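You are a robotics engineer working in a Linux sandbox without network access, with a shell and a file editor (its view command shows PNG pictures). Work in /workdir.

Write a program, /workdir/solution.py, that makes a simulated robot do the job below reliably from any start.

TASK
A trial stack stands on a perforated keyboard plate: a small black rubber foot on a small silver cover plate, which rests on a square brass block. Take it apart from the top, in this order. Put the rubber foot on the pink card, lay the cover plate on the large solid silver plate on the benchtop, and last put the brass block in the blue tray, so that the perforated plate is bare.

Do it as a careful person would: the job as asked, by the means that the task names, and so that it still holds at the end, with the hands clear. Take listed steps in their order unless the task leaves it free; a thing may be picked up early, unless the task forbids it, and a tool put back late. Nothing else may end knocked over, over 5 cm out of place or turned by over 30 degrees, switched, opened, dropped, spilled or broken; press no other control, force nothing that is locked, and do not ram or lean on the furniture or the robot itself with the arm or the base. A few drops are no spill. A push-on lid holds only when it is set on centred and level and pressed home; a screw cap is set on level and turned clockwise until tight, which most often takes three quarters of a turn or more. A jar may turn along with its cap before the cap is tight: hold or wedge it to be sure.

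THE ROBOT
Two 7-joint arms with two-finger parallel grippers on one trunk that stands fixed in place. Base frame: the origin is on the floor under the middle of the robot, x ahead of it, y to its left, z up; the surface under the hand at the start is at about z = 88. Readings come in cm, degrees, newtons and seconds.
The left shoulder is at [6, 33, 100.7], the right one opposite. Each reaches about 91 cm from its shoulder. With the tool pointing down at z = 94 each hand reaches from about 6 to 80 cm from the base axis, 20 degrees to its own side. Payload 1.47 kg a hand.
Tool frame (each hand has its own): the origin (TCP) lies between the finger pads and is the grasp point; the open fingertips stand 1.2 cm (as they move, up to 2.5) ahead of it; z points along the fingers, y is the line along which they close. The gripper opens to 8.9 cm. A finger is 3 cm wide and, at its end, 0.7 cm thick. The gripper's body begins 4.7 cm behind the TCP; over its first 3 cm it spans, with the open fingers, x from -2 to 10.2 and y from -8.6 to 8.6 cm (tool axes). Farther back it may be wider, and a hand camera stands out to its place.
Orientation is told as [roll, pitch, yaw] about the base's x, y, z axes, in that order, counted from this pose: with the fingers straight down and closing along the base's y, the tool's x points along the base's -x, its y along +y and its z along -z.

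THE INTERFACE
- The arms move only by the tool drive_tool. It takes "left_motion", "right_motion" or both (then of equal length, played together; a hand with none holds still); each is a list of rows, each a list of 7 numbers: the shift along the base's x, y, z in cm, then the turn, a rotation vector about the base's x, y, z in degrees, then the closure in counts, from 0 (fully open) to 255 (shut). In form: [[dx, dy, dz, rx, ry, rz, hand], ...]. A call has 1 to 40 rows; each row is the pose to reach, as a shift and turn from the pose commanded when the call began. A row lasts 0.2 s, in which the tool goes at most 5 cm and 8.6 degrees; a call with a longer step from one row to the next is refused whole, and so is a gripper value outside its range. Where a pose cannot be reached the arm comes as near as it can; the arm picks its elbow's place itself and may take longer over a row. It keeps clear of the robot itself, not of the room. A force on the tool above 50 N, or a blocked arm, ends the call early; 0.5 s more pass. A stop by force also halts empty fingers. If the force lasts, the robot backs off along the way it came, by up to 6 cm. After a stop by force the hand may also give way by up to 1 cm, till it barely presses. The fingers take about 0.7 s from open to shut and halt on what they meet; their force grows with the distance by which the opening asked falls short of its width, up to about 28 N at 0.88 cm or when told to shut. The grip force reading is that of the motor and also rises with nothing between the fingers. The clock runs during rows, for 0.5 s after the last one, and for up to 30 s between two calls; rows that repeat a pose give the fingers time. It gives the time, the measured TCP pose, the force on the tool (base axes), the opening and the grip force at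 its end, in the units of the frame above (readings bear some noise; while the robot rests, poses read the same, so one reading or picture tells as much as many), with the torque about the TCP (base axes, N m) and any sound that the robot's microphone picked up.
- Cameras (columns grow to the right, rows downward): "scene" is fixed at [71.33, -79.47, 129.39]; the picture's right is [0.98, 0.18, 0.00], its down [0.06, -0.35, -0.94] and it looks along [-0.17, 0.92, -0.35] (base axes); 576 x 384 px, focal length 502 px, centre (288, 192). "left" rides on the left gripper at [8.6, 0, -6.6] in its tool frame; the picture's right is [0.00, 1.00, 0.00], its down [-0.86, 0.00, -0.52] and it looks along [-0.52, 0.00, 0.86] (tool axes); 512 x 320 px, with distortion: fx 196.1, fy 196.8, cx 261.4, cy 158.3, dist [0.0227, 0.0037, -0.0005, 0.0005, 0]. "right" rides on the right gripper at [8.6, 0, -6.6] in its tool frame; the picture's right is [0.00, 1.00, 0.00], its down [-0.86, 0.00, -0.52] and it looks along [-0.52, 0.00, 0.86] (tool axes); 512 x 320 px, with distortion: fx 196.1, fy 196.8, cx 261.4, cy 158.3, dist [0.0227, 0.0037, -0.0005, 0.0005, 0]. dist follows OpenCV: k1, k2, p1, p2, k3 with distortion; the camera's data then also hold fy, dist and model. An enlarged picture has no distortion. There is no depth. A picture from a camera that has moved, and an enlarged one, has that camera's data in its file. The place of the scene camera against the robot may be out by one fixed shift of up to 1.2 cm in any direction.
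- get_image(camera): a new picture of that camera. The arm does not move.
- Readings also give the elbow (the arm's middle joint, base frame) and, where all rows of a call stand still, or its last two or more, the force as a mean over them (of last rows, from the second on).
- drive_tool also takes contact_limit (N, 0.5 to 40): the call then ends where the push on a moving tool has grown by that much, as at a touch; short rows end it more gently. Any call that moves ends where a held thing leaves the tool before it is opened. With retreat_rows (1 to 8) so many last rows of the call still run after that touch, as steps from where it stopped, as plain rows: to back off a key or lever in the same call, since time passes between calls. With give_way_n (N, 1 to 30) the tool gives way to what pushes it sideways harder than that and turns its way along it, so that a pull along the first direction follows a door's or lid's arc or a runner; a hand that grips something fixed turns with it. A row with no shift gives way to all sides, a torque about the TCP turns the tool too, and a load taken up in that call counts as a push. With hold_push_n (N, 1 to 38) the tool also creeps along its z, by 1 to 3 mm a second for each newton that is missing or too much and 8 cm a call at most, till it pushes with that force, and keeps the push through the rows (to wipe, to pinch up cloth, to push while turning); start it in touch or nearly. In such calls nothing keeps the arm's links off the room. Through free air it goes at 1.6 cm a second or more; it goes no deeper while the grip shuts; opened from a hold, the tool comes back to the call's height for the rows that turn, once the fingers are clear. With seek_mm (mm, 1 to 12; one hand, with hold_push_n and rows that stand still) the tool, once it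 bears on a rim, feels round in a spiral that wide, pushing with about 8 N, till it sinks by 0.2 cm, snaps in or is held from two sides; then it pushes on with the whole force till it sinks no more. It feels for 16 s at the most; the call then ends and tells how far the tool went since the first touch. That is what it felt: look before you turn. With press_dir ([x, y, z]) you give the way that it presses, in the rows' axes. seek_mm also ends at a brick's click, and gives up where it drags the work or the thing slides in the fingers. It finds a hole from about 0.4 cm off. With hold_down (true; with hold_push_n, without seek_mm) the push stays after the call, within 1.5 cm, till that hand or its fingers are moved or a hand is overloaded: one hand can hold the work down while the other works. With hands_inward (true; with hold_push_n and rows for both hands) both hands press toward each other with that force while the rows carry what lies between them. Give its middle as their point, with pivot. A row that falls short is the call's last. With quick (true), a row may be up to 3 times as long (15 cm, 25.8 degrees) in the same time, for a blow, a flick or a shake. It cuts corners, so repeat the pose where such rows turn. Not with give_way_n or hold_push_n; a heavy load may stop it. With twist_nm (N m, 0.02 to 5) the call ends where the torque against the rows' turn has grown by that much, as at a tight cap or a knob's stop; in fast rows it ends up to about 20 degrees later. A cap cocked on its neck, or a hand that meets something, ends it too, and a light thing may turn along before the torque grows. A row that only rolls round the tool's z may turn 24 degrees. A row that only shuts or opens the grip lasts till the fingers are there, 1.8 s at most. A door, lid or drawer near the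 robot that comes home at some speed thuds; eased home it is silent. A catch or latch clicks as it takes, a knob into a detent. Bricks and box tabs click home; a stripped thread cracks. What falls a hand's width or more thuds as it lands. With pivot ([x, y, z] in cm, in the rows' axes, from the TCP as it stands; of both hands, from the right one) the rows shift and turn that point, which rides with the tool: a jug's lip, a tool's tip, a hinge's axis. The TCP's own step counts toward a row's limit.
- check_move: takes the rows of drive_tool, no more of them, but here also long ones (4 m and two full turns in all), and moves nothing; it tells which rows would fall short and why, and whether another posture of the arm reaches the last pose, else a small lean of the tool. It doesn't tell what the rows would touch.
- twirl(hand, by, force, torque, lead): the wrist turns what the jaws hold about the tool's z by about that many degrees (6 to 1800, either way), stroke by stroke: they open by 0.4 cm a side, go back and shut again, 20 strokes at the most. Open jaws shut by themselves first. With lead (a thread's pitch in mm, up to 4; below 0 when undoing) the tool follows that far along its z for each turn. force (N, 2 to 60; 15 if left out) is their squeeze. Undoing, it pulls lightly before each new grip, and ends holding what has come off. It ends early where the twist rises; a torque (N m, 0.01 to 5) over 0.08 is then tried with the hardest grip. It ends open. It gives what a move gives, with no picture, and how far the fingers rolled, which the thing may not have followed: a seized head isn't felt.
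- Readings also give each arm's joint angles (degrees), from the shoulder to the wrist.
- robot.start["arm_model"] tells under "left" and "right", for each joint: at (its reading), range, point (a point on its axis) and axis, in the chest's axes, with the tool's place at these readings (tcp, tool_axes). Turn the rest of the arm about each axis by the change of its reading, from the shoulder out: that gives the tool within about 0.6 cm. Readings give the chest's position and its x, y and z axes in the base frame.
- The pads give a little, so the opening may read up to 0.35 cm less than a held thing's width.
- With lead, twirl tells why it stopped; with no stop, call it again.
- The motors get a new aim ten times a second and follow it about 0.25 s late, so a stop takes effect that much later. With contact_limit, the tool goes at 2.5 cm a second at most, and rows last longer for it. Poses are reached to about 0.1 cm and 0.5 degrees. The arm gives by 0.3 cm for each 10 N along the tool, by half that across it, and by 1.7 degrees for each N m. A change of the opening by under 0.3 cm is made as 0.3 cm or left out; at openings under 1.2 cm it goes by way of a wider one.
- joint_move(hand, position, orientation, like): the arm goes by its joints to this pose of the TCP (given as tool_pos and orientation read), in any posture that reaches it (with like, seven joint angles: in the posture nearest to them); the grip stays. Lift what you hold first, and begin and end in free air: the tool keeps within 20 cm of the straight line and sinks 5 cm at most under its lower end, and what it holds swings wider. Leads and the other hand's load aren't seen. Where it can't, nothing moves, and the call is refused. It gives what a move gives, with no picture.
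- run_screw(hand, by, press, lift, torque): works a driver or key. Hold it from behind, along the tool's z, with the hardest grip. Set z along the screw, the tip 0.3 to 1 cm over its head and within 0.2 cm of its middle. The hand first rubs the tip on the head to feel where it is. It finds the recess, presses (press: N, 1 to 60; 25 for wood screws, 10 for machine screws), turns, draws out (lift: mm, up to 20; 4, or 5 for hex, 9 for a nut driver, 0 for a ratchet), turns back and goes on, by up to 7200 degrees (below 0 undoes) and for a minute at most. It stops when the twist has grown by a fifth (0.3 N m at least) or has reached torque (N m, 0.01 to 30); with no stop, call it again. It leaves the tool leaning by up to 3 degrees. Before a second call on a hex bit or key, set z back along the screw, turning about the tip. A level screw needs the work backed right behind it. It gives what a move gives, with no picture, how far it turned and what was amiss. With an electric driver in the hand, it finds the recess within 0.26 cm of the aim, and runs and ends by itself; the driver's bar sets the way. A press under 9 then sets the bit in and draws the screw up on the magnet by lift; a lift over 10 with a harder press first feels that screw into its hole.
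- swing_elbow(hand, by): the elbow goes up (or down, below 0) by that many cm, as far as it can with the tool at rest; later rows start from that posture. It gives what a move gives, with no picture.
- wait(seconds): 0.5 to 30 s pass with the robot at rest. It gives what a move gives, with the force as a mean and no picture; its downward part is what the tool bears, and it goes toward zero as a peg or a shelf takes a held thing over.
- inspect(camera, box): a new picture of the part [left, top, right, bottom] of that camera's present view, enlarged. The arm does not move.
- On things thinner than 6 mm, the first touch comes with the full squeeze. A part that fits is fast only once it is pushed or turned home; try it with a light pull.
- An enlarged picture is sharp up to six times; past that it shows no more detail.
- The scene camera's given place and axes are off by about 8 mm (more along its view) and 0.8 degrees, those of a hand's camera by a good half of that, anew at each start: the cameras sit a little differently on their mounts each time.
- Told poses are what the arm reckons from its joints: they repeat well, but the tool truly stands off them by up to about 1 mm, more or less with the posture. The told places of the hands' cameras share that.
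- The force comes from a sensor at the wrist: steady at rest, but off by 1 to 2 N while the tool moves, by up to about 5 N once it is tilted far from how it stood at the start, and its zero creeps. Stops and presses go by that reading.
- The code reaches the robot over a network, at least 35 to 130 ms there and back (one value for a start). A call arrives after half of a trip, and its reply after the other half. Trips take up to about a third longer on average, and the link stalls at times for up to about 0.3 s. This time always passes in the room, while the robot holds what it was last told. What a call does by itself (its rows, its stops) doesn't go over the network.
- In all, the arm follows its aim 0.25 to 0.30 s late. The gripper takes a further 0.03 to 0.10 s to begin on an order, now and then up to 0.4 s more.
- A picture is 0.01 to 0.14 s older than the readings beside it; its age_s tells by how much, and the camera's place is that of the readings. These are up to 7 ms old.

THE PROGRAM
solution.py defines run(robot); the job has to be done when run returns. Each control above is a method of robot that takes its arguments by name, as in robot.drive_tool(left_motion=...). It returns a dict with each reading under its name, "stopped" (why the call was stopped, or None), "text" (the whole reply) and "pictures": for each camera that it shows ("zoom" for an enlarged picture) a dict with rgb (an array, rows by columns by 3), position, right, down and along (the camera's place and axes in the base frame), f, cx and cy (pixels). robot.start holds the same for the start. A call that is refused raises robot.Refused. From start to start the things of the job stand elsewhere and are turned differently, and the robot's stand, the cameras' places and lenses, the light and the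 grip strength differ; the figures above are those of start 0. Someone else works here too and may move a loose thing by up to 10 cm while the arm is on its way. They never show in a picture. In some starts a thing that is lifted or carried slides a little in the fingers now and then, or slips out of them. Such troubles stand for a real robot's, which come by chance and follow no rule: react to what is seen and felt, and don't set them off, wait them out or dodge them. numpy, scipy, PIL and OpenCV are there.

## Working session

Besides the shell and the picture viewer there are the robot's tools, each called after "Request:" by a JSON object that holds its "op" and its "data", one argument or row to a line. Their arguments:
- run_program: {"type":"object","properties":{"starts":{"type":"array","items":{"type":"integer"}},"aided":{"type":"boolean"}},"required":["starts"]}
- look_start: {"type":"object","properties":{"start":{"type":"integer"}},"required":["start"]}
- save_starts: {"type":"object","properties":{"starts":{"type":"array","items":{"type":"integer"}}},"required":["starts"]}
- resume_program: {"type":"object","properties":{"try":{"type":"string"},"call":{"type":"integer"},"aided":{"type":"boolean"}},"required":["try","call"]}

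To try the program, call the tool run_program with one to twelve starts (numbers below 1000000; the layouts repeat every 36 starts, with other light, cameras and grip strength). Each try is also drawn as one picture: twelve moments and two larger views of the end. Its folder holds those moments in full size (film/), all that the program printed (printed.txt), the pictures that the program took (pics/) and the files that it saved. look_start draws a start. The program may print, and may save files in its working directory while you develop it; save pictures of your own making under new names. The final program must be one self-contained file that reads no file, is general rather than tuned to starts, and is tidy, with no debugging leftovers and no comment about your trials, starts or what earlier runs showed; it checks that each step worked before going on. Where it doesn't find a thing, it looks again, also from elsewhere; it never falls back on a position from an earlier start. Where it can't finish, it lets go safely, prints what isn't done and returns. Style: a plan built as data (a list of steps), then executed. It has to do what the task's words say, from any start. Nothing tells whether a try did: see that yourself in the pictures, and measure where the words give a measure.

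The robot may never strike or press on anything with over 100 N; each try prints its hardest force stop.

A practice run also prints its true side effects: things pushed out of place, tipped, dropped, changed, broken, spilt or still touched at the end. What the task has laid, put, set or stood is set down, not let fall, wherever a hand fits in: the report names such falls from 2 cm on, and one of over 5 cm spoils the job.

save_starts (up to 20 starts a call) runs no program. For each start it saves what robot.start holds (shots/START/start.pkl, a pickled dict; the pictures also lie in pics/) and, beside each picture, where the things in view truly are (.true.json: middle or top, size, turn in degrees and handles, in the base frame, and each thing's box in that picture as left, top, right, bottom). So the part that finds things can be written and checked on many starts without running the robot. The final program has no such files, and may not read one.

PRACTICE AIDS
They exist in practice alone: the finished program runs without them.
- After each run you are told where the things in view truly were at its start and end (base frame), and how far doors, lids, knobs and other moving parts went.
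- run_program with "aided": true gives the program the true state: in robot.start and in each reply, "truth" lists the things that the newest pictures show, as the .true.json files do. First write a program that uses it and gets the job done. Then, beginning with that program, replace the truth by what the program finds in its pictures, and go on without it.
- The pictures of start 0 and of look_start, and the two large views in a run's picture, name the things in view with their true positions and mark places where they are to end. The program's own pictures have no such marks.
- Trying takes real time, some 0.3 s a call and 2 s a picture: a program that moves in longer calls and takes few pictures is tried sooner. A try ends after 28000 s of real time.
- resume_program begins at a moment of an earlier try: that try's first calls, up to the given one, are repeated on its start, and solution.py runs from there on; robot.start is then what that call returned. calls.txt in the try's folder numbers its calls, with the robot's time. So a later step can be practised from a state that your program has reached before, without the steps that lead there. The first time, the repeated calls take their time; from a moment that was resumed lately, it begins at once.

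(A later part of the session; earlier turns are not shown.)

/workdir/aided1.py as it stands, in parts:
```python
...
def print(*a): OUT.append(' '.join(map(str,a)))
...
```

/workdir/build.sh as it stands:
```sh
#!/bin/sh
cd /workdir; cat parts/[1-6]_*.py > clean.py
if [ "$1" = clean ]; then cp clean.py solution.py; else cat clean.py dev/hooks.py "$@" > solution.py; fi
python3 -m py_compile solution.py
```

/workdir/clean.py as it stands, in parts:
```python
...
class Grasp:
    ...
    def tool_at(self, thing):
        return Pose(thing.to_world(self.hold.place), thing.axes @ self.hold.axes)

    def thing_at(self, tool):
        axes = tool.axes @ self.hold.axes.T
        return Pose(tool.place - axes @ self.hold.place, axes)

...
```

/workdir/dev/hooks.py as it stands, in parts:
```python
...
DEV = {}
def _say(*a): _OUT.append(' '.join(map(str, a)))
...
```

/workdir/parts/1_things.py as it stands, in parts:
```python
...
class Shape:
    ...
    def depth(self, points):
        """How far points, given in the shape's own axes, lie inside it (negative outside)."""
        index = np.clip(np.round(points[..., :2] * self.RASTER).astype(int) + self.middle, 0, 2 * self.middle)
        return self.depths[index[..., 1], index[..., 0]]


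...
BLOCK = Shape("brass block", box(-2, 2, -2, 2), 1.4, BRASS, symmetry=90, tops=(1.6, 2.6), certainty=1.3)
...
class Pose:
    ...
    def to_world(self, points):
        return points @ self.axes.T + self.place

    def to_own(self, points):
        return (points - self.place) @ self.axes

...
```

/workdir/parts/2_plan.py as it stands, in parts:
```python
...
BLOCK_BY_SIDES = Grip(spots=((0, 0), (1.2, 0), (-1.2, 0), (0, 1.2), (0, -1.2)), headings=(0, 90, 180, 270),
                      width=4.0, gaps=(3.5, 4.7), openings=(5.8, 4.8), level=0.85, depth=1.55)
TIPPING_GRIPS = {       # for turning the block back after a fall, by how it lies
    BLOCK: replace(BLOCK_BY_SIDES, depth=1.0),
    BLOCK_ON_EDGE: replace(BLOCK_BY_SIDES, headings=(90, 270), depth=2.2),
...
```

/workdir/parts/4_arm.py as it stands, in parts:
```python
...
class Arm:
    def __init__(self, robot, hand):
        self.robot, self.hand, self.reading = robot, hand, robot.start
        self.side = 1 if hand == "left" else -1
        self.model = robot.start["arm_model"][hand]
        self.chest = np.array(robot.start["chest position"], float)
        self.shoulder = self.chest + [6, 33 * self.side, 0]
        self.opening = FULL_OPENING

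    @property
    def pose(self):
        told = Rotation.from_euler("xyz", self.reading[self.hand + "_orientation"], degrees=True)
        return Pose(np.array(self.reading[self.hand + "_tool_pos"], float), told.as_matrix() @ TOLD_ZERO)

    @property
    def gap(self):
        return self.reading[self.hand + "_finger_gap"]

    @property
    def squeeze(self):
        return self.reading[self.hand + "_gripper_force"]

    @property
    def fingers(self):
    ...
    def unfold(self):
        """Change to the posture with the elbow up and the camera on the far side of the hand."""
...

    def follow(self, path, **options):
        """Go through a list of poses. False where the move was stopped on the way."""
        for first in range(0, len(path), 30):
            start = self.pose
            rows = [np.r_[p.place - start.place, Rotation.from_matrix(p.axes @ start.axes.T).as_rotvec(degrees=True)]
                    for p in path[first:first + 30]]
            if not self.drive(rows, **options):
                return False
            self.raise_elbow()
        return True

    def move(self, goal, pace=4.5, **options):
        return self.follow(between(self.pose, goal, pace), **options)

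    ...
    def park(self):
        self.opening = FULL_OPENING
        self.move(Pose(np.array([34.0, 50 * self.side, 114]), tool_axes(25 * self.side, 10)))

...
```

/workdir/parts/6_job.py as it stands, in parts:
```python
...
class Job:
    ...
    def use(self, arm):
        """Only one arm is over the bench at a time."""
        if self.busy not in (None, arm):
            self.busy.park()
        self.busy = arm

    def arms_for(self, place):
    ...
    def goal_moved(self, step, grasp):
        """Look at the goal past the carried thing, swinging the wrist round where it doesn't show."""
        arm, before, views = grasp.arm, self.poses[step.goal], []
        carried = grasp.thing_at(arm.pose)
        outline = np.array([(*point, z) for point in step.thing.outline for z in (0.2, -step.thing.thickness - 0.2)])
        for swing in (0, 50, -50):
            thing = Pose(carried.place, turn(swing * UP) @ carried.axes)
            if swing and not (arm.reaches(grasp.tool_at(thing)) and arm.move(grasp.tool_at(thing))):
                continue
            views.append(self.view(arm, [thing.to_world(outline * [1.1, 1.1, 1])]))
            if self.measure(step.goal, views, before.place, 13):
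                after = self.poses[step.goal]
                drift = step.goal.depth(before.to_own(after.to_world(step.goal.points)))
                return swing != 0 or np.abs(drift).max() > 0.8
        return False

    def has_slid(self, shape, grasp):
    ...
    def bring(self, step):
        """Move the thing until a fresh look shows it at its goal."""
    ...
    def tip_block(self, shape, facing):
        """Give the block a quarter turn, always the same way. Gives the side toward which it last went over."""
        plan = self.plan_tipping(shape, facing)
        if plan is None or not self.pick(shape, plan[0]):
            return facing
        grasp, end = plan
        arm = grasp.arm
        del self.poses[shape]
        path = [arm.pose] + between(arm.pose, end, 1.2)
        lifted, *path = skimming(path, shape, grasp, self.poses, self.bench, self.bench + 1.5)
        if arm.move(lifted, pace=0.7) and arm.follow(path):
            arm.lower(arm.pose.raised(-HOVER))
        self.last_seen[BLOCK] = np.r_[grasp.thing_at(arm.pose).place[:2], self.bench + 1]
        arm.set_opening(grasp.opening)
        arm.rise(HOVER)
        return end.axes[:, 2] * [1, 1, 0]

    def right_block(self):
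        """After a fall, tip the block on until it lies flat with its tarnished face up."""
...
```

```bash
cd /workdir && grep -E "GRASP|FIND|SLID|PLACED|stopped|DROPPED" runs/027_start13/log.txt | cut -c1-170 | sed -n 5,60p; sed -n '/ TIP/,/PLACED/p' runs/027_start22/log.txt | cut -c1-170
cat > dev/x_flip.py <<'E'

# dev: turn the block upside down in the tray, to try the recovery
def _setup(robot): DEV['robot'] = robot
DEV['setup'] = _setup
def _truth(arm):
    for cam in (arm.hand, 'scene'):
        T = [t for t in DEV['robot'].get_image(camera=cam)['truth'] if t['name'] == 'brass case foot' and 'centre' in t]
        if T: return T[0]['centre'], T[0]['tilt']
_tb = Job.tip_block
def _t2(s, shape, facing):
    _say(' TIP', shape.thickness, facing); r = _tb(s, shape, facing); print('tipped', shape.thickness, _truth(s.busy)); return r
Job.tip_block = _t2
_do = Job.do
def _d2(s, step):
    r = _do(s, step)
    if step.thing is BLOCK:
        global shows_tarnish
        keep = shows_tarnish
        shows_tarnish = lambda *a: not keep(*a)
        s.right_block(); s.bring(step); print('inverted', _truth(s.busy))
        shows_tarnish = keep
        s.right_block(); s.bring(step); print('righted', _truth(s.busy))
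    return r
Job.do = _d2
E
./build.sh dev/x_flip.py
```

```text
  FIND rubber foot 2 [61.51 14.26 90.5 ] yaw 0.0 tilt 0.0 [0.79, 0.41, 0.37] [0.98, 0.71, 0.58]
  FIND cover plate 2 [61.47 14.14 90.02] yaw -0.1 tilt 0.9 [0.58, 0.11, 0.06] [0.96, 0.6, 0.57]
 PLACED? rubber foot False
 GRASP rubber foot ('left', 1.95, 3.0, array([ 0.01, -0.05,  1.79]), array([-75.,   6.,   0.])) 0.7
  FIND rubber foot 1 [61.5  14.24 90.5 ] yaw -0.0 tilt 0.0 [0.71, 0.44, 0.41] [0.92, 0.71, 0.83]
    l 75.3 14 [61.57, 14.1, 92.6] [-75.1   6.2  -0.1] F [0.3, 0.0, 0.9] gap 3.05 0.1 T E 123.21 j [-29, 35, 58, 95, -27, 63, -40] stopped in row 15 (left hand): the force
  FIND pink card 1 [43.53 17.9  88.05] yaw 179.8 tilt 0.0 [0.51, 0.37, 0.36] [1.0, 0.72, 0.64]
    l 85.8 7 [43.64, 17.77, 90.79] [-75.    5.8  -0. ] F [-0.1, 0.2, 0.3] gap 1.92 7.3 T E 128.8 j [-96, 22, 118, 138, -19, 50, -39] stopped in row 7 (left hand): the for
  FIND rubber foot 2 [43.59 17.71 88.49] yaw 0.0 tilt 0.0 [0.88, 0.41, 0.34] [1.0, 0.45, 0.57]
  FIND pink card 2 [43.51 17.87 88.05] yaw -0.2 tilt 0.0 [0.87, 0.55, 0.54] [1.0, 0.59, 0.58]
 PLACED? rubber foot True
  FIND cover plate 2 [62.01 14.2  89.93] yaw -0.6 tilt 0.8 [0.58, 0.1, 0.09] [0.98, 0.44, 0.53]
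 PLACED? cover plate False
 GRASP cover plate ('left', 7.36, 8.88, array([ 0.  , -0.57,  0.91]), array([-90.7,  11.8,   0.8])) 0.1
  FIND cover plate 1 [62.01 14.24 89.93] yaw -0.7 tilt 0.4 [0.48, 0.14, 0.08] [0.96, 0.85, 0.57]
 SLID [66.63  3.75 91.98] yaw 35.0 tilt 0.4 -> [66.65  3.56 91.76] yaw 34.5 tilt 4.9
  FIND solid plate 1 None [0.29, 0.27, 0.27] [0.84, 0.7, 0.7]
  FIND solid plate 2 [70.58 -3.64 88.35] yaw -0.1 tilt 0.0 [0.48, 0.37, 0.34] [0.98, 0.83, 0.79]
  FIND solid plate 1 None [0.29, 0.27, 0.27] [0.84, 0.71, 0.73]
  FIND solid plate 2 [70.58 -3.66 88.35] yaw -0.1 tilt 0.0 [0.48, 0.37, 0.34] [0.98, 0.85, 0.8]
  FIND solid plate 1 None [0.29, 0.27, 0.27] [0.81, 0.71, 0.7]
  FIND solid plate 2 [70.59 -3.65 88.35] yaw -0.1 tilt 0.0 [0.47, 0.37, 0.34] [0.98, 0.82, 0.8]
  FIND solid plate 1 None [0.29, 0.27, 0.27] [0.84, 0.7, 0.71]
  FIND solid plate 2 [70.58 -3.64 88.35] yaw -0.1 tilt 0.0 [0.48, 0.37, 0.35] [0.98, 0.85, 0.78]
    l 162.0 19 [67.88, -2.61, 90.38] [-54.6   7.1   1.2] F [0.0, -0.1, 1.1] gap 7.37 28.3 T E 112.51 j [6, 60, 53, 53, -44, 76, -9] stopped in row 14 (left hand): the for
  FIND cover plate 2 [67.68 -2.27 88.59] yaw 34.8 tilt 1.0 [0.41, 0.2, 0.16] [0.8, 0.49, 0.46]
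  FIND solid plate 2 [70.66 -3.69 88.35] yaw -0.2 tilt 0.0 [0.8, 0.62, 0.54] [0.95, 0.71, 0.67]
 PLACED? cover plate False
 GRASP cover plate ('right', 7.36, 8.88, array([ 0.  , -0.72,  0.72]), array([-55.3,   3.7,   0.7])) 0.2
  FIND cover plate 1 [69.16 -4.84 88.59] yaw 35.3 tilt 2.2 [0.36, 0.18, 0.14] [0.88, 0.64, 0.52]
  FIND cover plate 2 [69.19 -4.85 88.63] yaw 35.3 tilt 0.5 [0.39, 0.15, 0.12] [0.8, 0.43, 0.46]
  FIND solid plate 2 [70.64 -3.67 88.35] yaw -0.1 tilt 0.0 [0.81, 0.59, 0.49] [0.98, 0.72, 0.67]
 PLACED? cover plate False
 GRASP cover plate ('right', 7.36, 8.88, array([ 0.  , -0.64,  0.79]), array([-54.8,   6.4,   0.4])) 0.2
  FIND cover plate 1 [69.17 -4.88 88.63] yaw 35.4 tilt 3.1 [0.35, 0.14, 0.14] [0.82, 0.56, 0.62]
    r 195.4 12 [69.56, -5.43, 89.74] [-54.7   6.3   0.4] F [0.0, 0.0, 1.2] gap 8.88 0.0 T E 115.19 j [30, 51, -10, 54, 2, 74, 79] stopped in row 13 (right hand): the forc
  FIND solid plate 1 None [0.26, 0.23, 0.2] [0.85, 0.77, 0.51]
  FIND solid plate 2 [70.65 -3.61 88.35] yaw -0.0 tilt 0.0 [0.48, 0.34, 0.33] [0.99, 0.83, 0.92]
  FIND solid plate 1 [70.65 -3.64 88.35] yaw -0.0 tilt 0.0 [0.34, 0.25, 0.24] [1.0, 0.83, 0.75]
    r 215.3 16 [70.41, -3.14, 90.28] [35.2  6.   0.3] F [-0.1, 0.2, 1.3] gap 7.37 27.6 T E 115.39 j [20, 50, 8, 55, -5, 69, -8] stopped in row 15 (right hand): the force 
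  FIND cover plate 2 [69.86 -3.49 88.66] yaw 125.4 tilt 0.5 [0.43, 0.18, 0.17] [0.84, 0.51, 0.49]
  FIND solid plate 2 [70.69 -3.63 88.35] yaw -0.1 tilt 0.0 [0.85, 0.62, 0.57] [0.99, 0.72, 0.76]
 PLACED? cover plate True
  FIND brass block 2 [61.6  14.1  89.62] yaw -0.4 tilt 0.0 [0.81, 0.37, 0.29] [0.86, 0.5, 0.32]
 PLACED? brass block False
 GRASP brass block ('left', 4.0, 5.8, array([0.  , 0.  , 0.89]), array([-0.4,  0. ,  0. ])) 0.1
  FIND brass block 1 None [0.24, 0.21, 0.19] [0.7, 0.41, 0.17]
    l 241.0 15 [61.68, 14.12, 90.47] [-0.4 -0.   0.1] F [0.0, 0.7, 0.8] gap 5.83 0.0 T E 123.01 j [-17, 34, 46, 92, -26, 66, 34] stopped in row 16 (left hand): the force 
 DROPPED
  FIND brass block 2 [39.79 14.24 89.67] yaw 4.7 tilt 0.0 [0.82, 0.4, 0.31] [0.99, 0.34, 0.27]
  FIND brass block 2 None [0.48, 0.34, 0.29] [0.47, 0.63, 0.6]
  FIND brass block 2 [39.8  14.22 89.66] yaw 4.4 tilt 0.0 [0.85, 0.32, 0.31] [1.0, 0.31, 0.26]
  FIND pink card 2 [44.05 18.47 88.05] yaw 0.2 tilt 0.0 [0.75, 0.48, 0.46] [0.9, 0.54, 0.45]
  FIND blue tray 2 [27.06 10.27 90.05] yaw 12.8 tilt 0.0 [0.69, 0.56, 0.52] [0.95, 0.56, 0.57]
 PLACED? brass block False
 GRASP brass block ('left', 4.0, 5.8, array([0.  , 0.  , 0.89]), array([4.4, 0. , 0. ])) 0.1
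 TIP 4.0 [0. 0. 0.]
    l 170.1 2 [48.57, 8.98, 104.42] [-21.1  33.   -0.3] F [-0.2, 0.2, 0.2] gap 8.87 0.1  E 126.9 j [-89, 34, 128, 133, -52, 45, 46] 
    l 171.8 4 [43.24, -4.6, 104.37] [-21.3  33.3   0. ] F [-0.2, 0.3, 0.2] gap 8.87 0.1  E 129.9 j [-77, 15, 130, 125, -43, 43, 57] 
    l 175.4 13 [33.97, 50.06, 114.0] [24.9  9.8  0.1] F [-0.2, 0.3, 0.0] gap 8.87 0.1  E 115.99 j [-121, 67, 143, 118, -47, 111, 43] 
    r 181.4 22 [53.72, -0.11, 97.24] [ 89.8 -14.9  -0.1] F [-0.2, 0.0, 0.0] gap 5.83 0.1  E 123.3 j [52, 31, -17, 75, -3, 84, -54] 
  FIND brass block 1 None [0.57, 0.44, 0.3] [0.33, 0.87, 0.87]
    r 182.4 1 [53.63, -0.21, 96.14] [ 89.8 -14.9  -0. ] F [-0.1, 0.0, 0.1] gap 5.83 0.0  E 123.31 j [52, 31, -17, 77, -3, 83, -53] 
    r 186.2 15 [53.66, -0.17, 92.99] [ 89.8 -14.9  -0. ] F [-0.3, -0.3, 0.0] gap 5.83 0.0 T E 123.01 j [51, 32, -17, 80, -3, 78, -52] 
    r 187.2 1 [53.68, -0.15, 93.27] [ 89.8 -14.9  -0. ] F [-0.2, 0.1, 0.2] gap 5.83 0.0  E 123.01 j [51, 32, -17, 80, -3, 78, -52] 
    r 188.4 1 [53.69, -0.12, 93.3] [ 89.7 -15.3  -0.1] F [-0.1, 0.0, -0.3] gap 4.01 27.8  E 123.0 j [52, 32, -17, 80, -4, 79, -52] 
    r 189.4 1 [53.68, -0.16, 93.62] [ 89.7 -15.3   0. ] F [-0.1, 0.2, -2.4] gap 4.01 27.7  E 123.01 j [51, 32, -17, 79, -4, 79, -52] 
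    r 193.2 15 [58.84, -9.33, 92.12] [98.7 64.9  0.4] F [-0.3, -0.1, -2.2] gap 4.01 27.3  E 123.3 j [9, 30, -7, 100, 70, 81, -130] 
    r 195.9 19 [58.84, -9.32, 90.37] [98.9 64.9  0.2] F [0.0, -0.3, -0.3] gap 4.01 28.1 T E 122.69 j [9, 32, -7, 100, 70, 80, -132] stopped in row 11 (right hand): the fo
    r 197.1 1 [58.84, -9.32, 90.37] [98.9 64.9  0.2] F [-0.3, -0.2, -0.3] gap 5.83 0.1  E 122.69 j [9, 32, -7, 100, 70, 80, -132] 
    r 198.9 5 [58.84, -9.34, 94.4] [98.8 64.9  0.2] F [-0.2, -0.4, -0.1] gap 5.83 0.0  E 123.99 j [8, 28, -7, 100, 69, 82, -128] 
    r 203.1 17 [53.13, -16.94, 100.46] [14.8 33.1 -0.1] F [-0.2, 0.4, 0.1] gap 8.83 0.0  E 130.11 j [-6, -16, 25, 140, 10, 22, -2] 
    r 204.6 3 [50.06, -5.34, 100.49] [14.6 33.1 -0.1] F [-0.4, 0.4, 0.4] gap 8.83 0.0  E 130.1 j [-10, -14, 44, 134, -4, 24, 24] 
  FIND brass block 2 [58.26 -6.35 89.54] yaw 12.3 tilt 0.0 [0.87, 0.33, 0.32] [0.98, 0.26, 0.6]
  FIND brass block 2 None [0.51, 0.33, 0.32] [0.57, 0.52, 0.55]
    r 205.8 1 [49.89, -3.0, 99.4] [16.2 33.1 -0. ] F [-0.1, 0.0, 0.2] gap 8.83 0.0  E 130.19 j [-12, -10, 48, 133, -9, 23, 28] 
    r 207.2 3 [52.9, -13.77, 99.38] [16.  32.6  0.2] F [-0.1, 0.2, 0.0] gap 8.83 0.1  E 130.29 j [-6, -14, 29, 139, 7, 21, 3] 
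  FIND brass block 2 [58.26 -6.34 89.63] yaw 11.5 tilt 0.0 [0.88, 0.36, 0.31] [0.98, 0.82, 0.3]
 PLACED? brass block False
```

Request:
{"op": "run_program", "data": {
  "starts": [0,5,13,4],
  "aided": true
}}

```text
start 0: the program ran to its end; ended at 417 s after 305 calls; force stops 0; side effects: brass block tipped; picture: runs/028_start0/film.png
truly, at the start (base frame, cm): rubber foot middle [71.5, 9.4, 90.4], turned -90.0 degrees; index card middle [53.5, 13.0, 88.0], turned -90.0 degrees; arrow key cover plate middle [71.5, 9.3, 89.9], turned -90.0 degrees; short base plate middle [80.7, -8.6, 88.1], turned -91.0 degrees; brass case foot middle [71.5, 9.2, 89.0], turned -90.0 degrees; finished parts tray top [47.7, -11.4, 88.3], turned -143.0 degrees; finished parts tray middle [47.7, -11.4, 89.0], turned -143.0 degrees; red test key middle [65.0, -33.6, 91.5], slid to -0.0 (shut 0.0, open 0.4); yellow test key middle [65.0, -36.0, 91.5], slid to -0.0 (shut 0.0, open 0.4); divider strip middle [75.0, 24.3, 88.1], turned -91.0 degrees; key tester middle [68.0, -38.0, 89.4], turned -90.0 degrees; number-pad switch plate middle [80.0, 9.4, 88.1], turned -89.0 degrees
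truly, at the end (base frame, cm): rubber foot middle [53.6, 13.1, 88.4], turned -85.0 degrees; index card middle [53.5, 13.0, 88.0], turned -90.0 degrees; arrow key cover plate middle [79.2, -7.8, 88.4], turned -21.0 degrees; short base plate middle [80.7, -8.6, 88.1], turned -91.0 degrees; brass case foot middle [41.9, -3.5, 90.0], turned 118.0 degrees; finished parts tray top [47.7, -11.4, 88.3], turned -143.0 degrees; yellow test key middle [65.0, -36.0, 91.5], slid to -0.0 (shut 0.0, open 0.4); red test key middle [65.0, -33.6, 91.5], slid to -0.0 (shut 0.0, open 0.4); key tester middle [68.0, -38.0, 89.4], turned -90.0 degrees
truly, parts that move: red test key slides from 0 (shut) to 4 (open) mm: -0 at the start, -0 to -0 on the way, -0 at the end; yellow test key slides from 0 (shut) to 4 (open) mm: -0 at the start, -0 to -0 on the way, -0 at the end; blue test key slides from 0 (shut) to 4 (open) mm: -0 at the start, -0 to -0 on the way, -0 at the end; green test key slides from 0 (shut) to 4 (open) mm: -0 at the start, -0 to -0 on the way, -0 at the end; key tester switch turns from 9 (shut) to -9 (open) degrees: 9 at the start, 9 to 9 on the way, 9 at the end
tipped 1.4 ([40.1, -1.3, 90.0], 90)
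tipped 4.0 ([37.7, 8.4, 88.7], 180)
inverted ([47.7, -11.4, 89.1], 180)
tipped 1.4 ([41.9, -3.5, 90.0], 90)
tipped 4.0 ([41.9, -3.5, 90.0], 90)
tipped 4.0 ([41.9, -3.5, 90.0], 90)
tipped 4.0 ([41.9, -3.5, 90.0], 90)
tipped 4.0 ([41.9, -3.5, 90.0], 90)
tipped 4.0 ([41.9, -3.5, 90.0], 90)
Stopped: the brass block was not found.
Done: rubber foot to the pink card.
Done: cover plate to the solid plate.
Not done: brass block to the blue tray.
grasps 4 short 21 lost 0 slid 0 turns 0 blocked 0 elbow 108.79 none 16

start 5: the program ran to its end; ended at 371 s after 259 calls; force stops 0; side effects: none; picture: runs/028_start5/film.png
truly, at the start (base frame, cm): rubber foot middle [71.5, -0.6, 90.4], turned -90.0 degrees; index card middle [53.5, 3.0, 88.0], turned -90.0 degrees; arrow key cover plate middle [71.5, -0.7, 89.9], turned -90.0 degrees; short base plate middle [80.7, -18.6, 88.1], turned -91.0 degrees; brass case foot middle [71.5, -0.8, 89.0], turned -90.0 degrees; finished parts tray top [51.0, -36.6, 88.3], turned -14.0 degrees; finished parts tray middle [51.0, -36.6, 89.0], turned -14.0 degrees
truly, at the end (base frame, cm): rubber foot middle [53.5, 2.9, 88.4], turned -89.0 degrees; index card middle [53.5, 3.0, 88.0], turned -90.0 degrees; arrow key cover plate middle [80.6, -18.6, 88.4], turned -150.0 degrees; short base plate middle [80.7, -18.6, 88.1], turned -91.0 degrees; brass case foot middle [51.0, -36.7, 89.1], turned -66.0 degrees; finished parts tray top [51.3, -36.7, 88.3], turned -14.0 degrees; finished parts tray middle [51.3, -36.7, 89.0], turned -14.0 degrees; blue test key middle [65.0, -50.8, 91.5], slid to -0.0 (shut 0.0, open 0.4); green test key middle [65.0, -48.4, 91.5], slid to -0.0 (shut 0.0, open 0.4);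 yellow test key middle [65.0, -46.0, 91.5], slid to -0.0 (shut 0.0, open 0.4); red test key middle [65.0, -43.6, 91.5], slid to -0.0 (shut 0.0, open 0.4); red-stem key switch middle [64.7, -61.5, 89.2], turned -66.0 degrees; key tester middle [68.0, -48.0, 89.4], turned -90.0 degrees; brown-stem key switch middle [64.7, -64.8, 89.2], turned -96.0 degrees; key tester switch middle [69.8, -52.4, 90.8], turned to 9.0 degrees (shut 9.0, open -9.0); blue-stem key switch middle [64.6, -69.0, 89.2], turned -71.0 degrees
truly, parts that move: yellow test key slides from 0 (shut) to 4 (open) mm: -0 at the start, -0 to -0 on the way, -0 at the end; green test key slides from 0 (shut) to 4 (open) mm: -0 at the start, -0 to -0 on the way, -0 at the end; red test key slides from 0 (shut) to 4 (open) mm: -0 at the start, -0 to -0 on the way, -0 at the end; blue test key slides from 0 (shut) to 4 (open) mm: -0 at the start, -0 to -0 on the way, -0 at the end; key tester switch turns from 9 (shut) to -9 (open) degrees: 9 at the start, 9 to 9 on the way, 9 at the end
tipped 1.4 ([50.6, -47.6, 90.0], 90)
tipped 4.0 ([46.8, -49.3, 88.7], 180)
inverted ([51.1, -36.6, 89.1], 180)
tipped 1.4 ([51.5, -36.7, 89.1], 180)
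tipped 1.4 ([56.3, -25.2, 90.0], 90)
tipped 4.0 ([53.7, -23.9, 88.7], 0)
righted ([51.0, -36.7, 89.1], 0)
Done: rubber foot to the pink card.
Done: cover plate to the solid plate.
Done: brass block to the blue tray.
grasps 5 short 0 lost 1 slid 0 turns 0 blocked 0 elbow 113.0 none 7

start 13: the program ran to its end; ended at 406 s after 262 calls; force stops 0; side effects: none; picture: runs/028_start13/film.png
truly, at the start (base frame, cm): rubber foot middle [61.5, 14.4, 90.4], turned -90.0 degrees; index card middle [43.5, 18.0, 88.0], turned -90.0 degrees; arrow key cover plate middle [61.5, 14.3, 89.9], turned -90.0 degrees; short base plate middle [70.7, -3.6, 88.1], turned -91.0 degrees; brass case foot middle [61.5, 14.2, 89.0], turned -90.0 degrees; finished parts tray top [30.5, 13.1, 88.3], turned -146.0 degrees; finished parts tray middle [30.5, 13.1, 89.0], turned -146.0 degrees; red test key middle [55.0, -28.6, 91.5], slid to -0.0 (shut 0.0, open 0.4); yellow test key middle [55.0, -31.0, 91.5], slid to -0.0 (shut 0.0, open 0.4); green test key middle [55.0, -33.4, 91.5], slid to -0.0 (shut 0.0, open 0.4); blue test key middle [55.0, -35.8, 91.5], slid to -0.0 (shut 0.0, open 0.4); key tester middle [58.0, -33.0, 89.4], turned -90.0 degrees; number-pad switch plate middle [70.0, 14.4, 88.1], turned -89.0 degrees; divider strip middle [65.0, 29.3, 88.1], turned -91.0 degrees
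truly, at the end (base frame, cm): rubber foot middle [43.6, 17.9, 88.4], turned -86.0 degrees; index card middle [43.5, 18.0, 88.0], turned -90.0 degrees; arrow key cover plate middle [67.7, -1.3, 88.4], turned -5.0 degrees; short base plate middle [70.7, -3.6, 88.1], turned -91.0 degrees; brass case foot middle [30.5, 13.2, 89.1], turned -123.0 degrees; finished parts tray top [30.6, 13.1, 88.3], turned -145.0 degrees; keycap middle [53.0, -62.8, 91.1], turned -90.0 degrees; brown-stem key switch middle [54.7, -49.8, 89.2], turned -96.0 degrees; red-stem key switch middle [54.7, -46.5, 89.2], turned -66.0 degrees; blue-stem key switch middle [54.6, -54.0, 89.2], turned -71.0 degrees; blue test key middle [55.0, -35.8, 91.5], slid to -0.0 (shut 0.0, open 0.4); keycap middle [53.0, -66.0, 91.1], turned -90.0 degrees; switch tray middle [56.5, -50.0, 88.9], turned -88.0 degrees; green test key middle [55.0, -33.4, 91.5], slid to -0.0 (shut 0.0, open 0.4); keycap display block middle [53.0, -66.0, 89.3], turned -90.0 degrees; keycap middle [53.0, -69.2, 91.1], turned -90.0 degrees
truly, parts that move: red test key slides from 0 (shut) to 4 (open) mm: -0 at the start, -0 to -0 on the way, -0 at the end; yellow test key slides from 0 (shut) to 4 (open) mm: -0 at the start, -0 to -0 on the way, -0 at the end; green test key slides from 0 (shut) to 4 (open) mm: -0 at the start, -0 to -0 on the way, -0 at the end; blue test key slides from 0 (shut) to 4 (open) mm: -0 at the start, -0 to -0 on the way, -0 at the end; key tester switch turns from 9 (shut) to -9 (open) degrees: 9 at the start, 9 to 9 on the way, 9 at the end
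tipped 1.4 ([36.4, 5.5, 90.0], 90)
tipped 4.0 ([35.6, 1.1, 88.7], 180)
inverted ([30.5, 13.0, 89.1], 180)
tipped 1.4 ([35.9, 2.0, 90.0], 90)
tipped 4.0 ([33.7, -6.8, 88.7], 0)
righted ([30.5, 13.2, 89.1], 0)
Done: rubber foot to the pink card.
Done: cover plate to the solid plate.
Done: brass block to the blue tray.
grasps 6 short 0 lost 1 slid 1 turns 0 blocked 0 elbow 113.09 none 9

start 4: the program ran to its end; ended at 390 s after 243 calls; force stops 0; side effects: none; picture: runs/028_start4/film.png
truly, at the start (base frame, cm): rubber foot middle [71.5, 4.4, 90.4], turned -90.0 degrees; index card middle [53.5, 8.0, 88.0], turned -90.0 degrees; arrow key cover plate middle [71.5, 4.3, 89.9], turned -90.0 degrees; short base plate middle [80.7, -13.6, 88.1], turned -91.0 degrees; brass case foot middle [71.5, 4.2, 89.0], turned -90.0 degrees; finished parts tray top [56.8, -6.0, 88.3], turned 163.0 degrees; finished parts tray middle [56.8, -6.0, 89.0], turned 163.0 degrees
truly, at the end (base frame, cm): rubber foot middle [53.5, 7.9, 88.4], turned -87.0 degrees; index card middle [53.5, 8.0, 88.0], turned -90.0 degrees; arrow key cover plate middle [80.7, -13.6, 88.4], turned -151.0 degrees; short base plate middle [80.7, -13.6, 88.1], turned -91.0 degrees; brass case foot middle [56.8, -6.0, 89.1], turned -93.0 degrees; finished parts tray top [56.8, -6.0, 88.3], turned 163.0 degrees; blue test key middle [65.0, -45.8, 91.5], slid to -0.0 (shut 0.0, open 0.4); green test key middle [65.0, -43.4, 91.5], slid to -0.0 (shut 0.0, open 0.4); yellow test key middle [65.0, -41.0, 91.5], slid to -0.0 (shut 0.0, open 0.4); red test key middle [65.0, -38.6, 91.5], slid to -0.0 (shut 0.0, open 0.4); red-stem key switch middle [64.7, -56.5, 89.2],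 turned -66.0 degrees; brown-stem key switch middle [64.7, -59.8, 89.2], turned -96.0 degrees; blue-stem key switch middle [64.6, -64.0, 89.2], turned -71.0 degrees; switch tray middle [66.5, -60.0, 88.9], turned -88.0 degrees; key tester middle [68.0, -43.0, 89.4], turned -90.0 degrees; key tester switch middle [69.8, -47.4, 90.8], turned to 9.0 degrees (shut 9.0, open -9.0)
truly, parts that move: blue test key slides from 0 (shut) to 4 (open) mm: -0 at the start, -0 to -0 on the way, -0 at the end; green test key slides from 0 (shut) to 4 (open) mm: -0 at the start, -0 to -0 on the way, -0 at the end; yellow test key slides from 0 (shut) to 4 (open) mm: -0 at the start, -0 to -0 on the way, -0 at the end; red test key slides from 0 (shut) to 4 (open) mm: -0 at the start, -0 to -0 on the way, -0 at the end; key tester switch turns from 9 (shut) to -9 (open) degrees: 9 at the start, 9 to 9 on the way, 9 at the end
tipped 1.4 ([51.6, -14.9, 90.0], 90)
tipped 4.0 ([44.7, -13.9, 88.7], 180)
inverted ([56.9, -6.0, 89.1], 180)
tipped 1.4 ([53.2, -15.0, 90.0], 90)
tipped 4.0 ([46.3, -13.8, 88.7], 0)
righted ([56.8, -6.0, 89.1], 0)
Done: rubber foot to the pink card.
Done: cover plate to the solid plate.
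Done: brass block to the blue tray.
grasps 5 short 0 lost 0 slid 0 turns 0 blocked 0 elbow 104.2 none 8
```

```bash
cd /workdir && awk '/ TIP/{n++} n>=3 && n<=4' runs/028_start0/log.txt | cut -c1-230 | head -48; grep -B2 "left the" runs/028_start5/log.txt | cut -c1-200; grep -B3 -A1 ELBOW runs/028_start4/log.txt | cut -c1-170
```

```text
 TIP 1.4 [0. 0. 0.]
    r 266.1 1 [37.64, -6.9, 104.37] [16.5 33.2 -0.2] F [-0.4, -0.3, 0.6] gap 8.88 0.1  E 117.38 j [-20, -62, 52, 144, 50, 54, -11] 
    r 267.8 4 [41.77, -20.89, 104.35] [16.4 33.   0.1] F [-0.6, 0.1, 0.0] gap 8.88 0.1  E 120.69 j [-25, -56, 36, 151, 46, 51, -32] 
    r 270.7 9 [34.01, -49.99, 113.98] [-24.9  10.2   0.1] F [-0.6, -0.1, 0.2] gap 8.88 0.1  E 127.0 j [-56, -38, 15, 123, 12, 84, -19] 
    l 276.2 23 [47.82, -12.1, 95.4] [-73.2 -14.9   0.1] F [-0.5, 0.7, -0.4] gap 5.88 0.0  E 114.1 j [28, 58, 58, 46, -48, 108, -8] 
  FIND brass block 1 [ 47.78 -11.59  90.06] yaw 17.4 tilt 0.0 [0.86, 0.4, 0.33] [1.0, 0.43, 0.34]
    l 277.3 1 [47.95, -12.11, 94.15] [-73.2 -14.9   0.1] F [-0.6, 0.5, -0.4] gap 5.88 0.0  E 113.9 j [26, 58, 58, 48, -48, 106, -8] 
    l 280.9 14 [47.93, -12.14, 91.18] [-73.2 -14.9   0.1] F [-0.6, 0.6, -0.4] gap 5.88 0.1 T E 113.68 j [24, 58, 58, 54, -48, 101, -6] 
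    l 282.0 1 [47.97, -12.27, 91.39] [-73.3 -15.5  -0.4] F [-0.5, 0.4, -0.4] gap 5.88 0.0  E 113.18 j [26, 59, 57, 51, -48, 103, -7] 
    l 283.4 1 [47.97, -12.27, 91.42] [-73.3 -15.5  -0.4] F [-0.2, 0.1, -0.1] gap 4.0 28.2  E 113.19 j [26, 59, 57, 51, -48, 103, -7] 
    l 284.6 2 [47.98, -12.24, 92.54] [-73.3 -15.4  -0.3] F [-0.6, 0.5, -2.4] gap 4.0 28.4  E 113.4 j [27, 59, 57, 49, -47, 104, -8] 
    l 288.4 15 [41.13, -1.86, 92.82] [-62.3  65.    0.6] F [0.3, 0.2, -1.1] gap 4.0 27.6  E 127.61 j [-17, 17, 45, 156, -34, -49, -4] 
    l 290.8 19 [41.06, -1.92, 91.33] [-62.3  65.    0.5] F [0.4, 0.3, 0.6] gap 4.0 27.6 T E 126.7 j [-14, 21, 44, 156, -31, -50, -9] stopped in row 9 (left hand): the force on the tool changed by as much as was asked; the c
    l 292.0 1 [41.06, -1.92, 91.33] [-62.4  65.    0.5] F [0.2, 0.5, 1.1] gap 5.84 0.0  E 126.7 j [-14, 21, 44, 156, -31, -50, -9] 
    l 294.0 5 [41.1, -1.94, 95.31] [-62.4  65.    0.6] F [0.2, 0.4, 0.8] gap 5.84 0.1  E 128.89 j [-21, 10, 48, 155, -40, -46, 6] 
    l 296.7 9 [37.73, 5.7, 100.47] [-27.   33.4   0. ] F [0.3, 0.3, 0.2] gap 8.84 0.0  E 125.31 j [-44, -39, 60, 126, -128, -49, 146] 
    l 298.2 3 [32.24, -4.87, 100.43] [-27.2  32.6   0. ] F [0.2, 0.3, 0.1] gap 8.84 0.0  E 120.51 j [-47, -51, 71, 113, -124, -58, 164] 
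  FIND brass block 2 None [0.48, 0.31, 0.28] [0.35, 0.49, 0.38]
  FIND brass block 2 [41.92 -3.54 92.02] yaw 29.4 tilt 0.0 [0.76, 0.43, 0.29] [0.85, 0.37, 0.68]
 TIP 4.0 [ 0.42673862 -0.79955485 -0.        ]
    l 299.4 1 [31.26, -6.16, 104.43] [-27.3  33.1  -0.2] F [0.1, 0.1, 0.1] gap 8.84 0.1  E 119.4 j [-49, -54, 67, 106, -123, -66, 166] 
    l 301.0 4 [37.92, 6.72, 104.39] [-27.3  33.1  -0.2] F [0.2, 0.1, 0.2] gap 8.84 0.1  E 124.51 j [-48, -42, 56, 122, -127, -58, 143] 
    l 304.0 11 [41.52, -2.24, 97.57] [-55.   -6.8   0.1] F [-0.1, 0.2, -0.3] gap 5.84 0.0  E 115.21 j [-123, -52, 145, 45, -156, -95, 158] 
   !!! SHORT [42.23 -4.09 96.17] [-123.0, -52.2, 145.3, 44.9, -155.9, -94.8, 158.1] ['left hand out of reach, approached as far as the arm can: row 10 (row 10: joint 6 at its end (1 is at the shoulder); short by 1.1 cm and 5.0 deg
  FIND brass block 1 [41.92 -3.45 92.02] yaw 29.1 tilt 0.0 [0.65, 0.56, 0.38] [1.0, 0.57, 0.63]
    l 304.9 2 [41.53, -2.41, 97.48] [-55.5  -7.2   0.4] F [-0.3, 0.4, -0.5] gap 5.84 0.0  E 114.81 j [-128, -52, 159, 42, -166, -95, 163] 
   !!! SHORT [42.2  -3.94 94.91] [-127.5, -52.1, 158.7, 42.0, -165.8, -94.7, 162.8] ['left hand out of reach, approached as far as the arm can: row 1 (row 1: joint 6 at its end (1 is at the shoulder); short by 1.4 cm and 4.0 degre
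    l 306.9 27 [41.47, -2.52, 96.13] [-56.6  -8.7   0.3] F [-0.2, 0.1, -0.2] gap 5.84 0.0 T E 113.99 j [-132, -53, 172, 41, -176, -95, 166] 
   !!! SHORT [42.2  -3.94 91.91] [-131.5, -53.4, 171.8, 40.6, -175.7, -94.6, 166.5] ['left hand out of reach, approached as far as the arm can: row 7 (row 7: joint 5, 6 at its end (1 is at the shoulder); short by 0.3 cm and 1.0 de
    l 307.9 5 [41.37, -2.42, 96.87] [-56.6  -8.2   0.1] F [-0.3, 0.1, -0.3] gap 5.84 0.1  E 114.5 j [-131, -52, 171, 41, -175, -95, 166] 
   !!! SHORT [ 41.47  -2.52 100.13] [-131.4, -52.3, 171.4, 41.4, -175.2, -94.7, 166.2] ['left hand out of reach, approached as far as the arm can: row 2 (row 2: joint 5, 6 at its end (1 is at the shoulder); short by 0.9 cm and 0.0
    l 310.8 10 [37.78, 5.76, 100.52] [-26.8  33.    0.3] F [0.0, 0.1, 0.2] gap 8.84 0.1  E 128.6 j [-30, -24, 58, 122, -153, -40, 170] 
    l 312.4 3 [32.29, -4.92, 100.38] [-27.4  33.2  -0.1] F [0.0, 0.4, 0.1] gap 8.84 0.0  E 121.6 j [-45, -48, 72, 113, -127, -54, 166] 
  FIND brass block 2 None [0.48, 0.31, 0.27] [0.34, 0.49, 0.45]
  FIND brass block 2 [41.94 -3.52 92.04] yaw 28.9 tilt 0.0 [0.76, 0.43, 0.3] [0.93, 0.85, 0.65]
    r 264.4 1 [51.88, -36.68, 91.35] [ -2.  -14.9   0.1] F [-0.1, 0.0, 0.0] gap 3.99 21.0  E 125.42 j [54, 29, -69, 107, 24, 79, -22] 
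    r 265.6 2 [51.88, -36.76, 92.55] [ -2.1 -14.8   0.1] F [0.4, 0.4, 0.5] gap 3.39 5.9  E 125.69 j [55, 28, -70, 106, 23, 80, -21] 
    r 266.3 15 [51.95, -36.34, 92.65] [ -1.8 -12.3  -0.4] F [0.2, 0.4, -0.2] gap 0.0 17.2  E 126.42 j [59, 26, -72, 109, 22, 77, -20] stopped in row 1 (right hand): the held thing left the tool; the c
    r 196.2 1 [56.82, -5.39, 91.41] [ 89.3 -14.6   0.3] F [0.0, 0.0, 0.0] gap 3.99 26.0  E 119.31 j [173, -46, -119, 81, -48, 89, -32] 
    r 197.4 2 [56.81, -5.42, 92.51] [ 89.3 -14.6   0.2] F [0.0, 0.1, -2.2] gap 3.99 25.8  E 119.48 j [173, -45, -119, 80, -48, 90, -33] 
    r 201.3 15 [51.62, -16.64, 92.83] [93.1 64.6 -0.2] F [0.7, 0.5, -2.2] gap 3.99 25.7  E 104.2 j [102, -83, -92, 127, -25, 47, -73] 
   ELBOW [17.0, -60.51, 104.2] -> [17.21, -48.4, 123.61] 1.8999999999999773 [110.8, -35.5, -107.9, 125.4, 39.7, 53.5, -120.0] None t: 203.2|left_tool_pos: [33.99, 50.01, 
    r 205.8 19 [51.65, -16.67, 91.24] [92.9 64.6 -0.1] F [0.9, 0.1, -0.2] gap 3.99 25.4 T E 122.8 j [112, -38, -110, 126, 39, 52, -121] stopped in row 10 (right hand): th
--
    r 325.7 1 [53.06, -14.29, 92.37] [ 93.6 -15.3  -0.2] F [-0.3, 0.1, 0.0] gap 3.99 25.3  E 125.11 j [-30, 30, 68, 105, -42, 78, -41] 
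    r 327.2 3 [53.06, -14.28, 93.78] [ 93.6 -15.2  -0.2] F [0.0, 0.0, -2.2] gap 3.99 26.2  E 125.41 j [-30, 29, 69, 103, -40, 79, -42] 
    r 331.1 15 [46.07, -16.01, 92.09] [85.3 65.1  0.7] F [0.8, -0.1, -2.1] gap 3.99 25.7  E 107.01 j [-90, 77, 87, 145, -22, 33, -73] 
   ELBOW [11.39, -61.59, 107.01] -> [11.81, -45.8, 126.91] 2.0 [-87.5, 26.0, 87.7, 141.3, 55.9, 49.4, -129.2] None t: 333.1|left_tool_pos: [33.99, 50.01, 113.98]|left_ori
    r 335.8 19 [46.13, -16.02, 90.39] [85.5 65.1  0.6] F [0.5, 0.2, -0.2] gap 3.99 26.2 T E 126.2 j [-83, 28, 83, 141, 56, 47, -131] stopped in row 10 (right hand): the f
```

```bash
cd /workdir && python3 - <<'E'
import glob, re
for f in sorted(glob.glob('runs/02[2-8]*/log.txt')):
    j = [int(m.split(',')[5]) for m in re.findall(r' j \[(.*?)\]', open(f).read())]
    if min(j) < 12: print(f, min(j), sum(x < 0 for x in j))
def sub(f, a, b):
    s = open(f).read(); assert s.count(a) == 1, (f, a, s.count(a)); open(f, 'w').write(s.replace(a, b))
sub('parts/2_plan.py', 'replace(BLOCK_BY_SIDES, depth=1.0)', 'replace(BLOCK_BY_SIDES, depth=1.3)')
sub('parts/4_arm.py', '''    @property
    def fingers(self):
''', '''    @property
    def wrist_bend(self):
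        return self.reading[self.hand + "_joint angles"][5]

    @property
    def fingers(self):
''')
sub('parts/6_job.py', '''        """Only one arm is over the bench at a time."""
        if self.busy not in (None, arm):
            self.busy.park()
        self.busy = arm
''', '''        """Only one arm is over the bench at a time, and not with its wrist bent backward, which cramps it."""
        if self.busy not in (None, arm):
            self.busy.park()
        self.busy = arm
        if arm.wrist_bend < 0:
            arm.park()
            arm.unfold()
''')
sub('parts/6_job.py', '''        arm, before, views = grasp.arm, self.poses[step.goal], []
        carried = grasp.thing_at(arm.pose)
''', '''        arm, before, views, drift = grasp.arm, self.poses[step.goal], [], 0
        carried = grasp.thing_at(arm.pose)
''')
sub('parts/6_job.py', '''                after = self.poses[step.goal]
                drift = step.goal.depth(before.to_own(after.to_world(step.goal.points)))
                return swing != 0 or np.abs(drift).max() > 0.8
        return False
''', '''                drift = step.goal.depth(before.to_own(self.poses[step.goal].to_world(step.goal.points)))
                break
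        if len(views) > 1:
            arm.move(grasp.tool_at(carried))
        return np.abs(drift).max() > 0.8
''')
sub('parts/6_job.py', '''        if arm.move(lifted, pace=0.7) and arm.follow(path):
''', '''        if arm.move(lifted, pace=0.7) and arm.follow(path, leg=6):
''')
sub('parts/4_arm.py', '''    def follow(self, path, **options):
        """Go through a list of poses. False where the move was stopped on the way."""
        for first in range(0, len(path), 30):
''', '''    def follow(self, path, leg=30, **options):
        """Go through a list of poses, so many at a time. False where the move was stopped on the way."""
        for first in range(0, len(path), leg):
''')
sub('parts/4_arm.py', 'for p in path[first:first + 30]]', 'for p in path[first:first + leg]]')
E
./build.sh dev/x_flip.py
```

```text
runs/027_start23/log.txt -43 4
runs/028_start0/log.txt -95 59
runs/028_start5/log.txt -58 12
```

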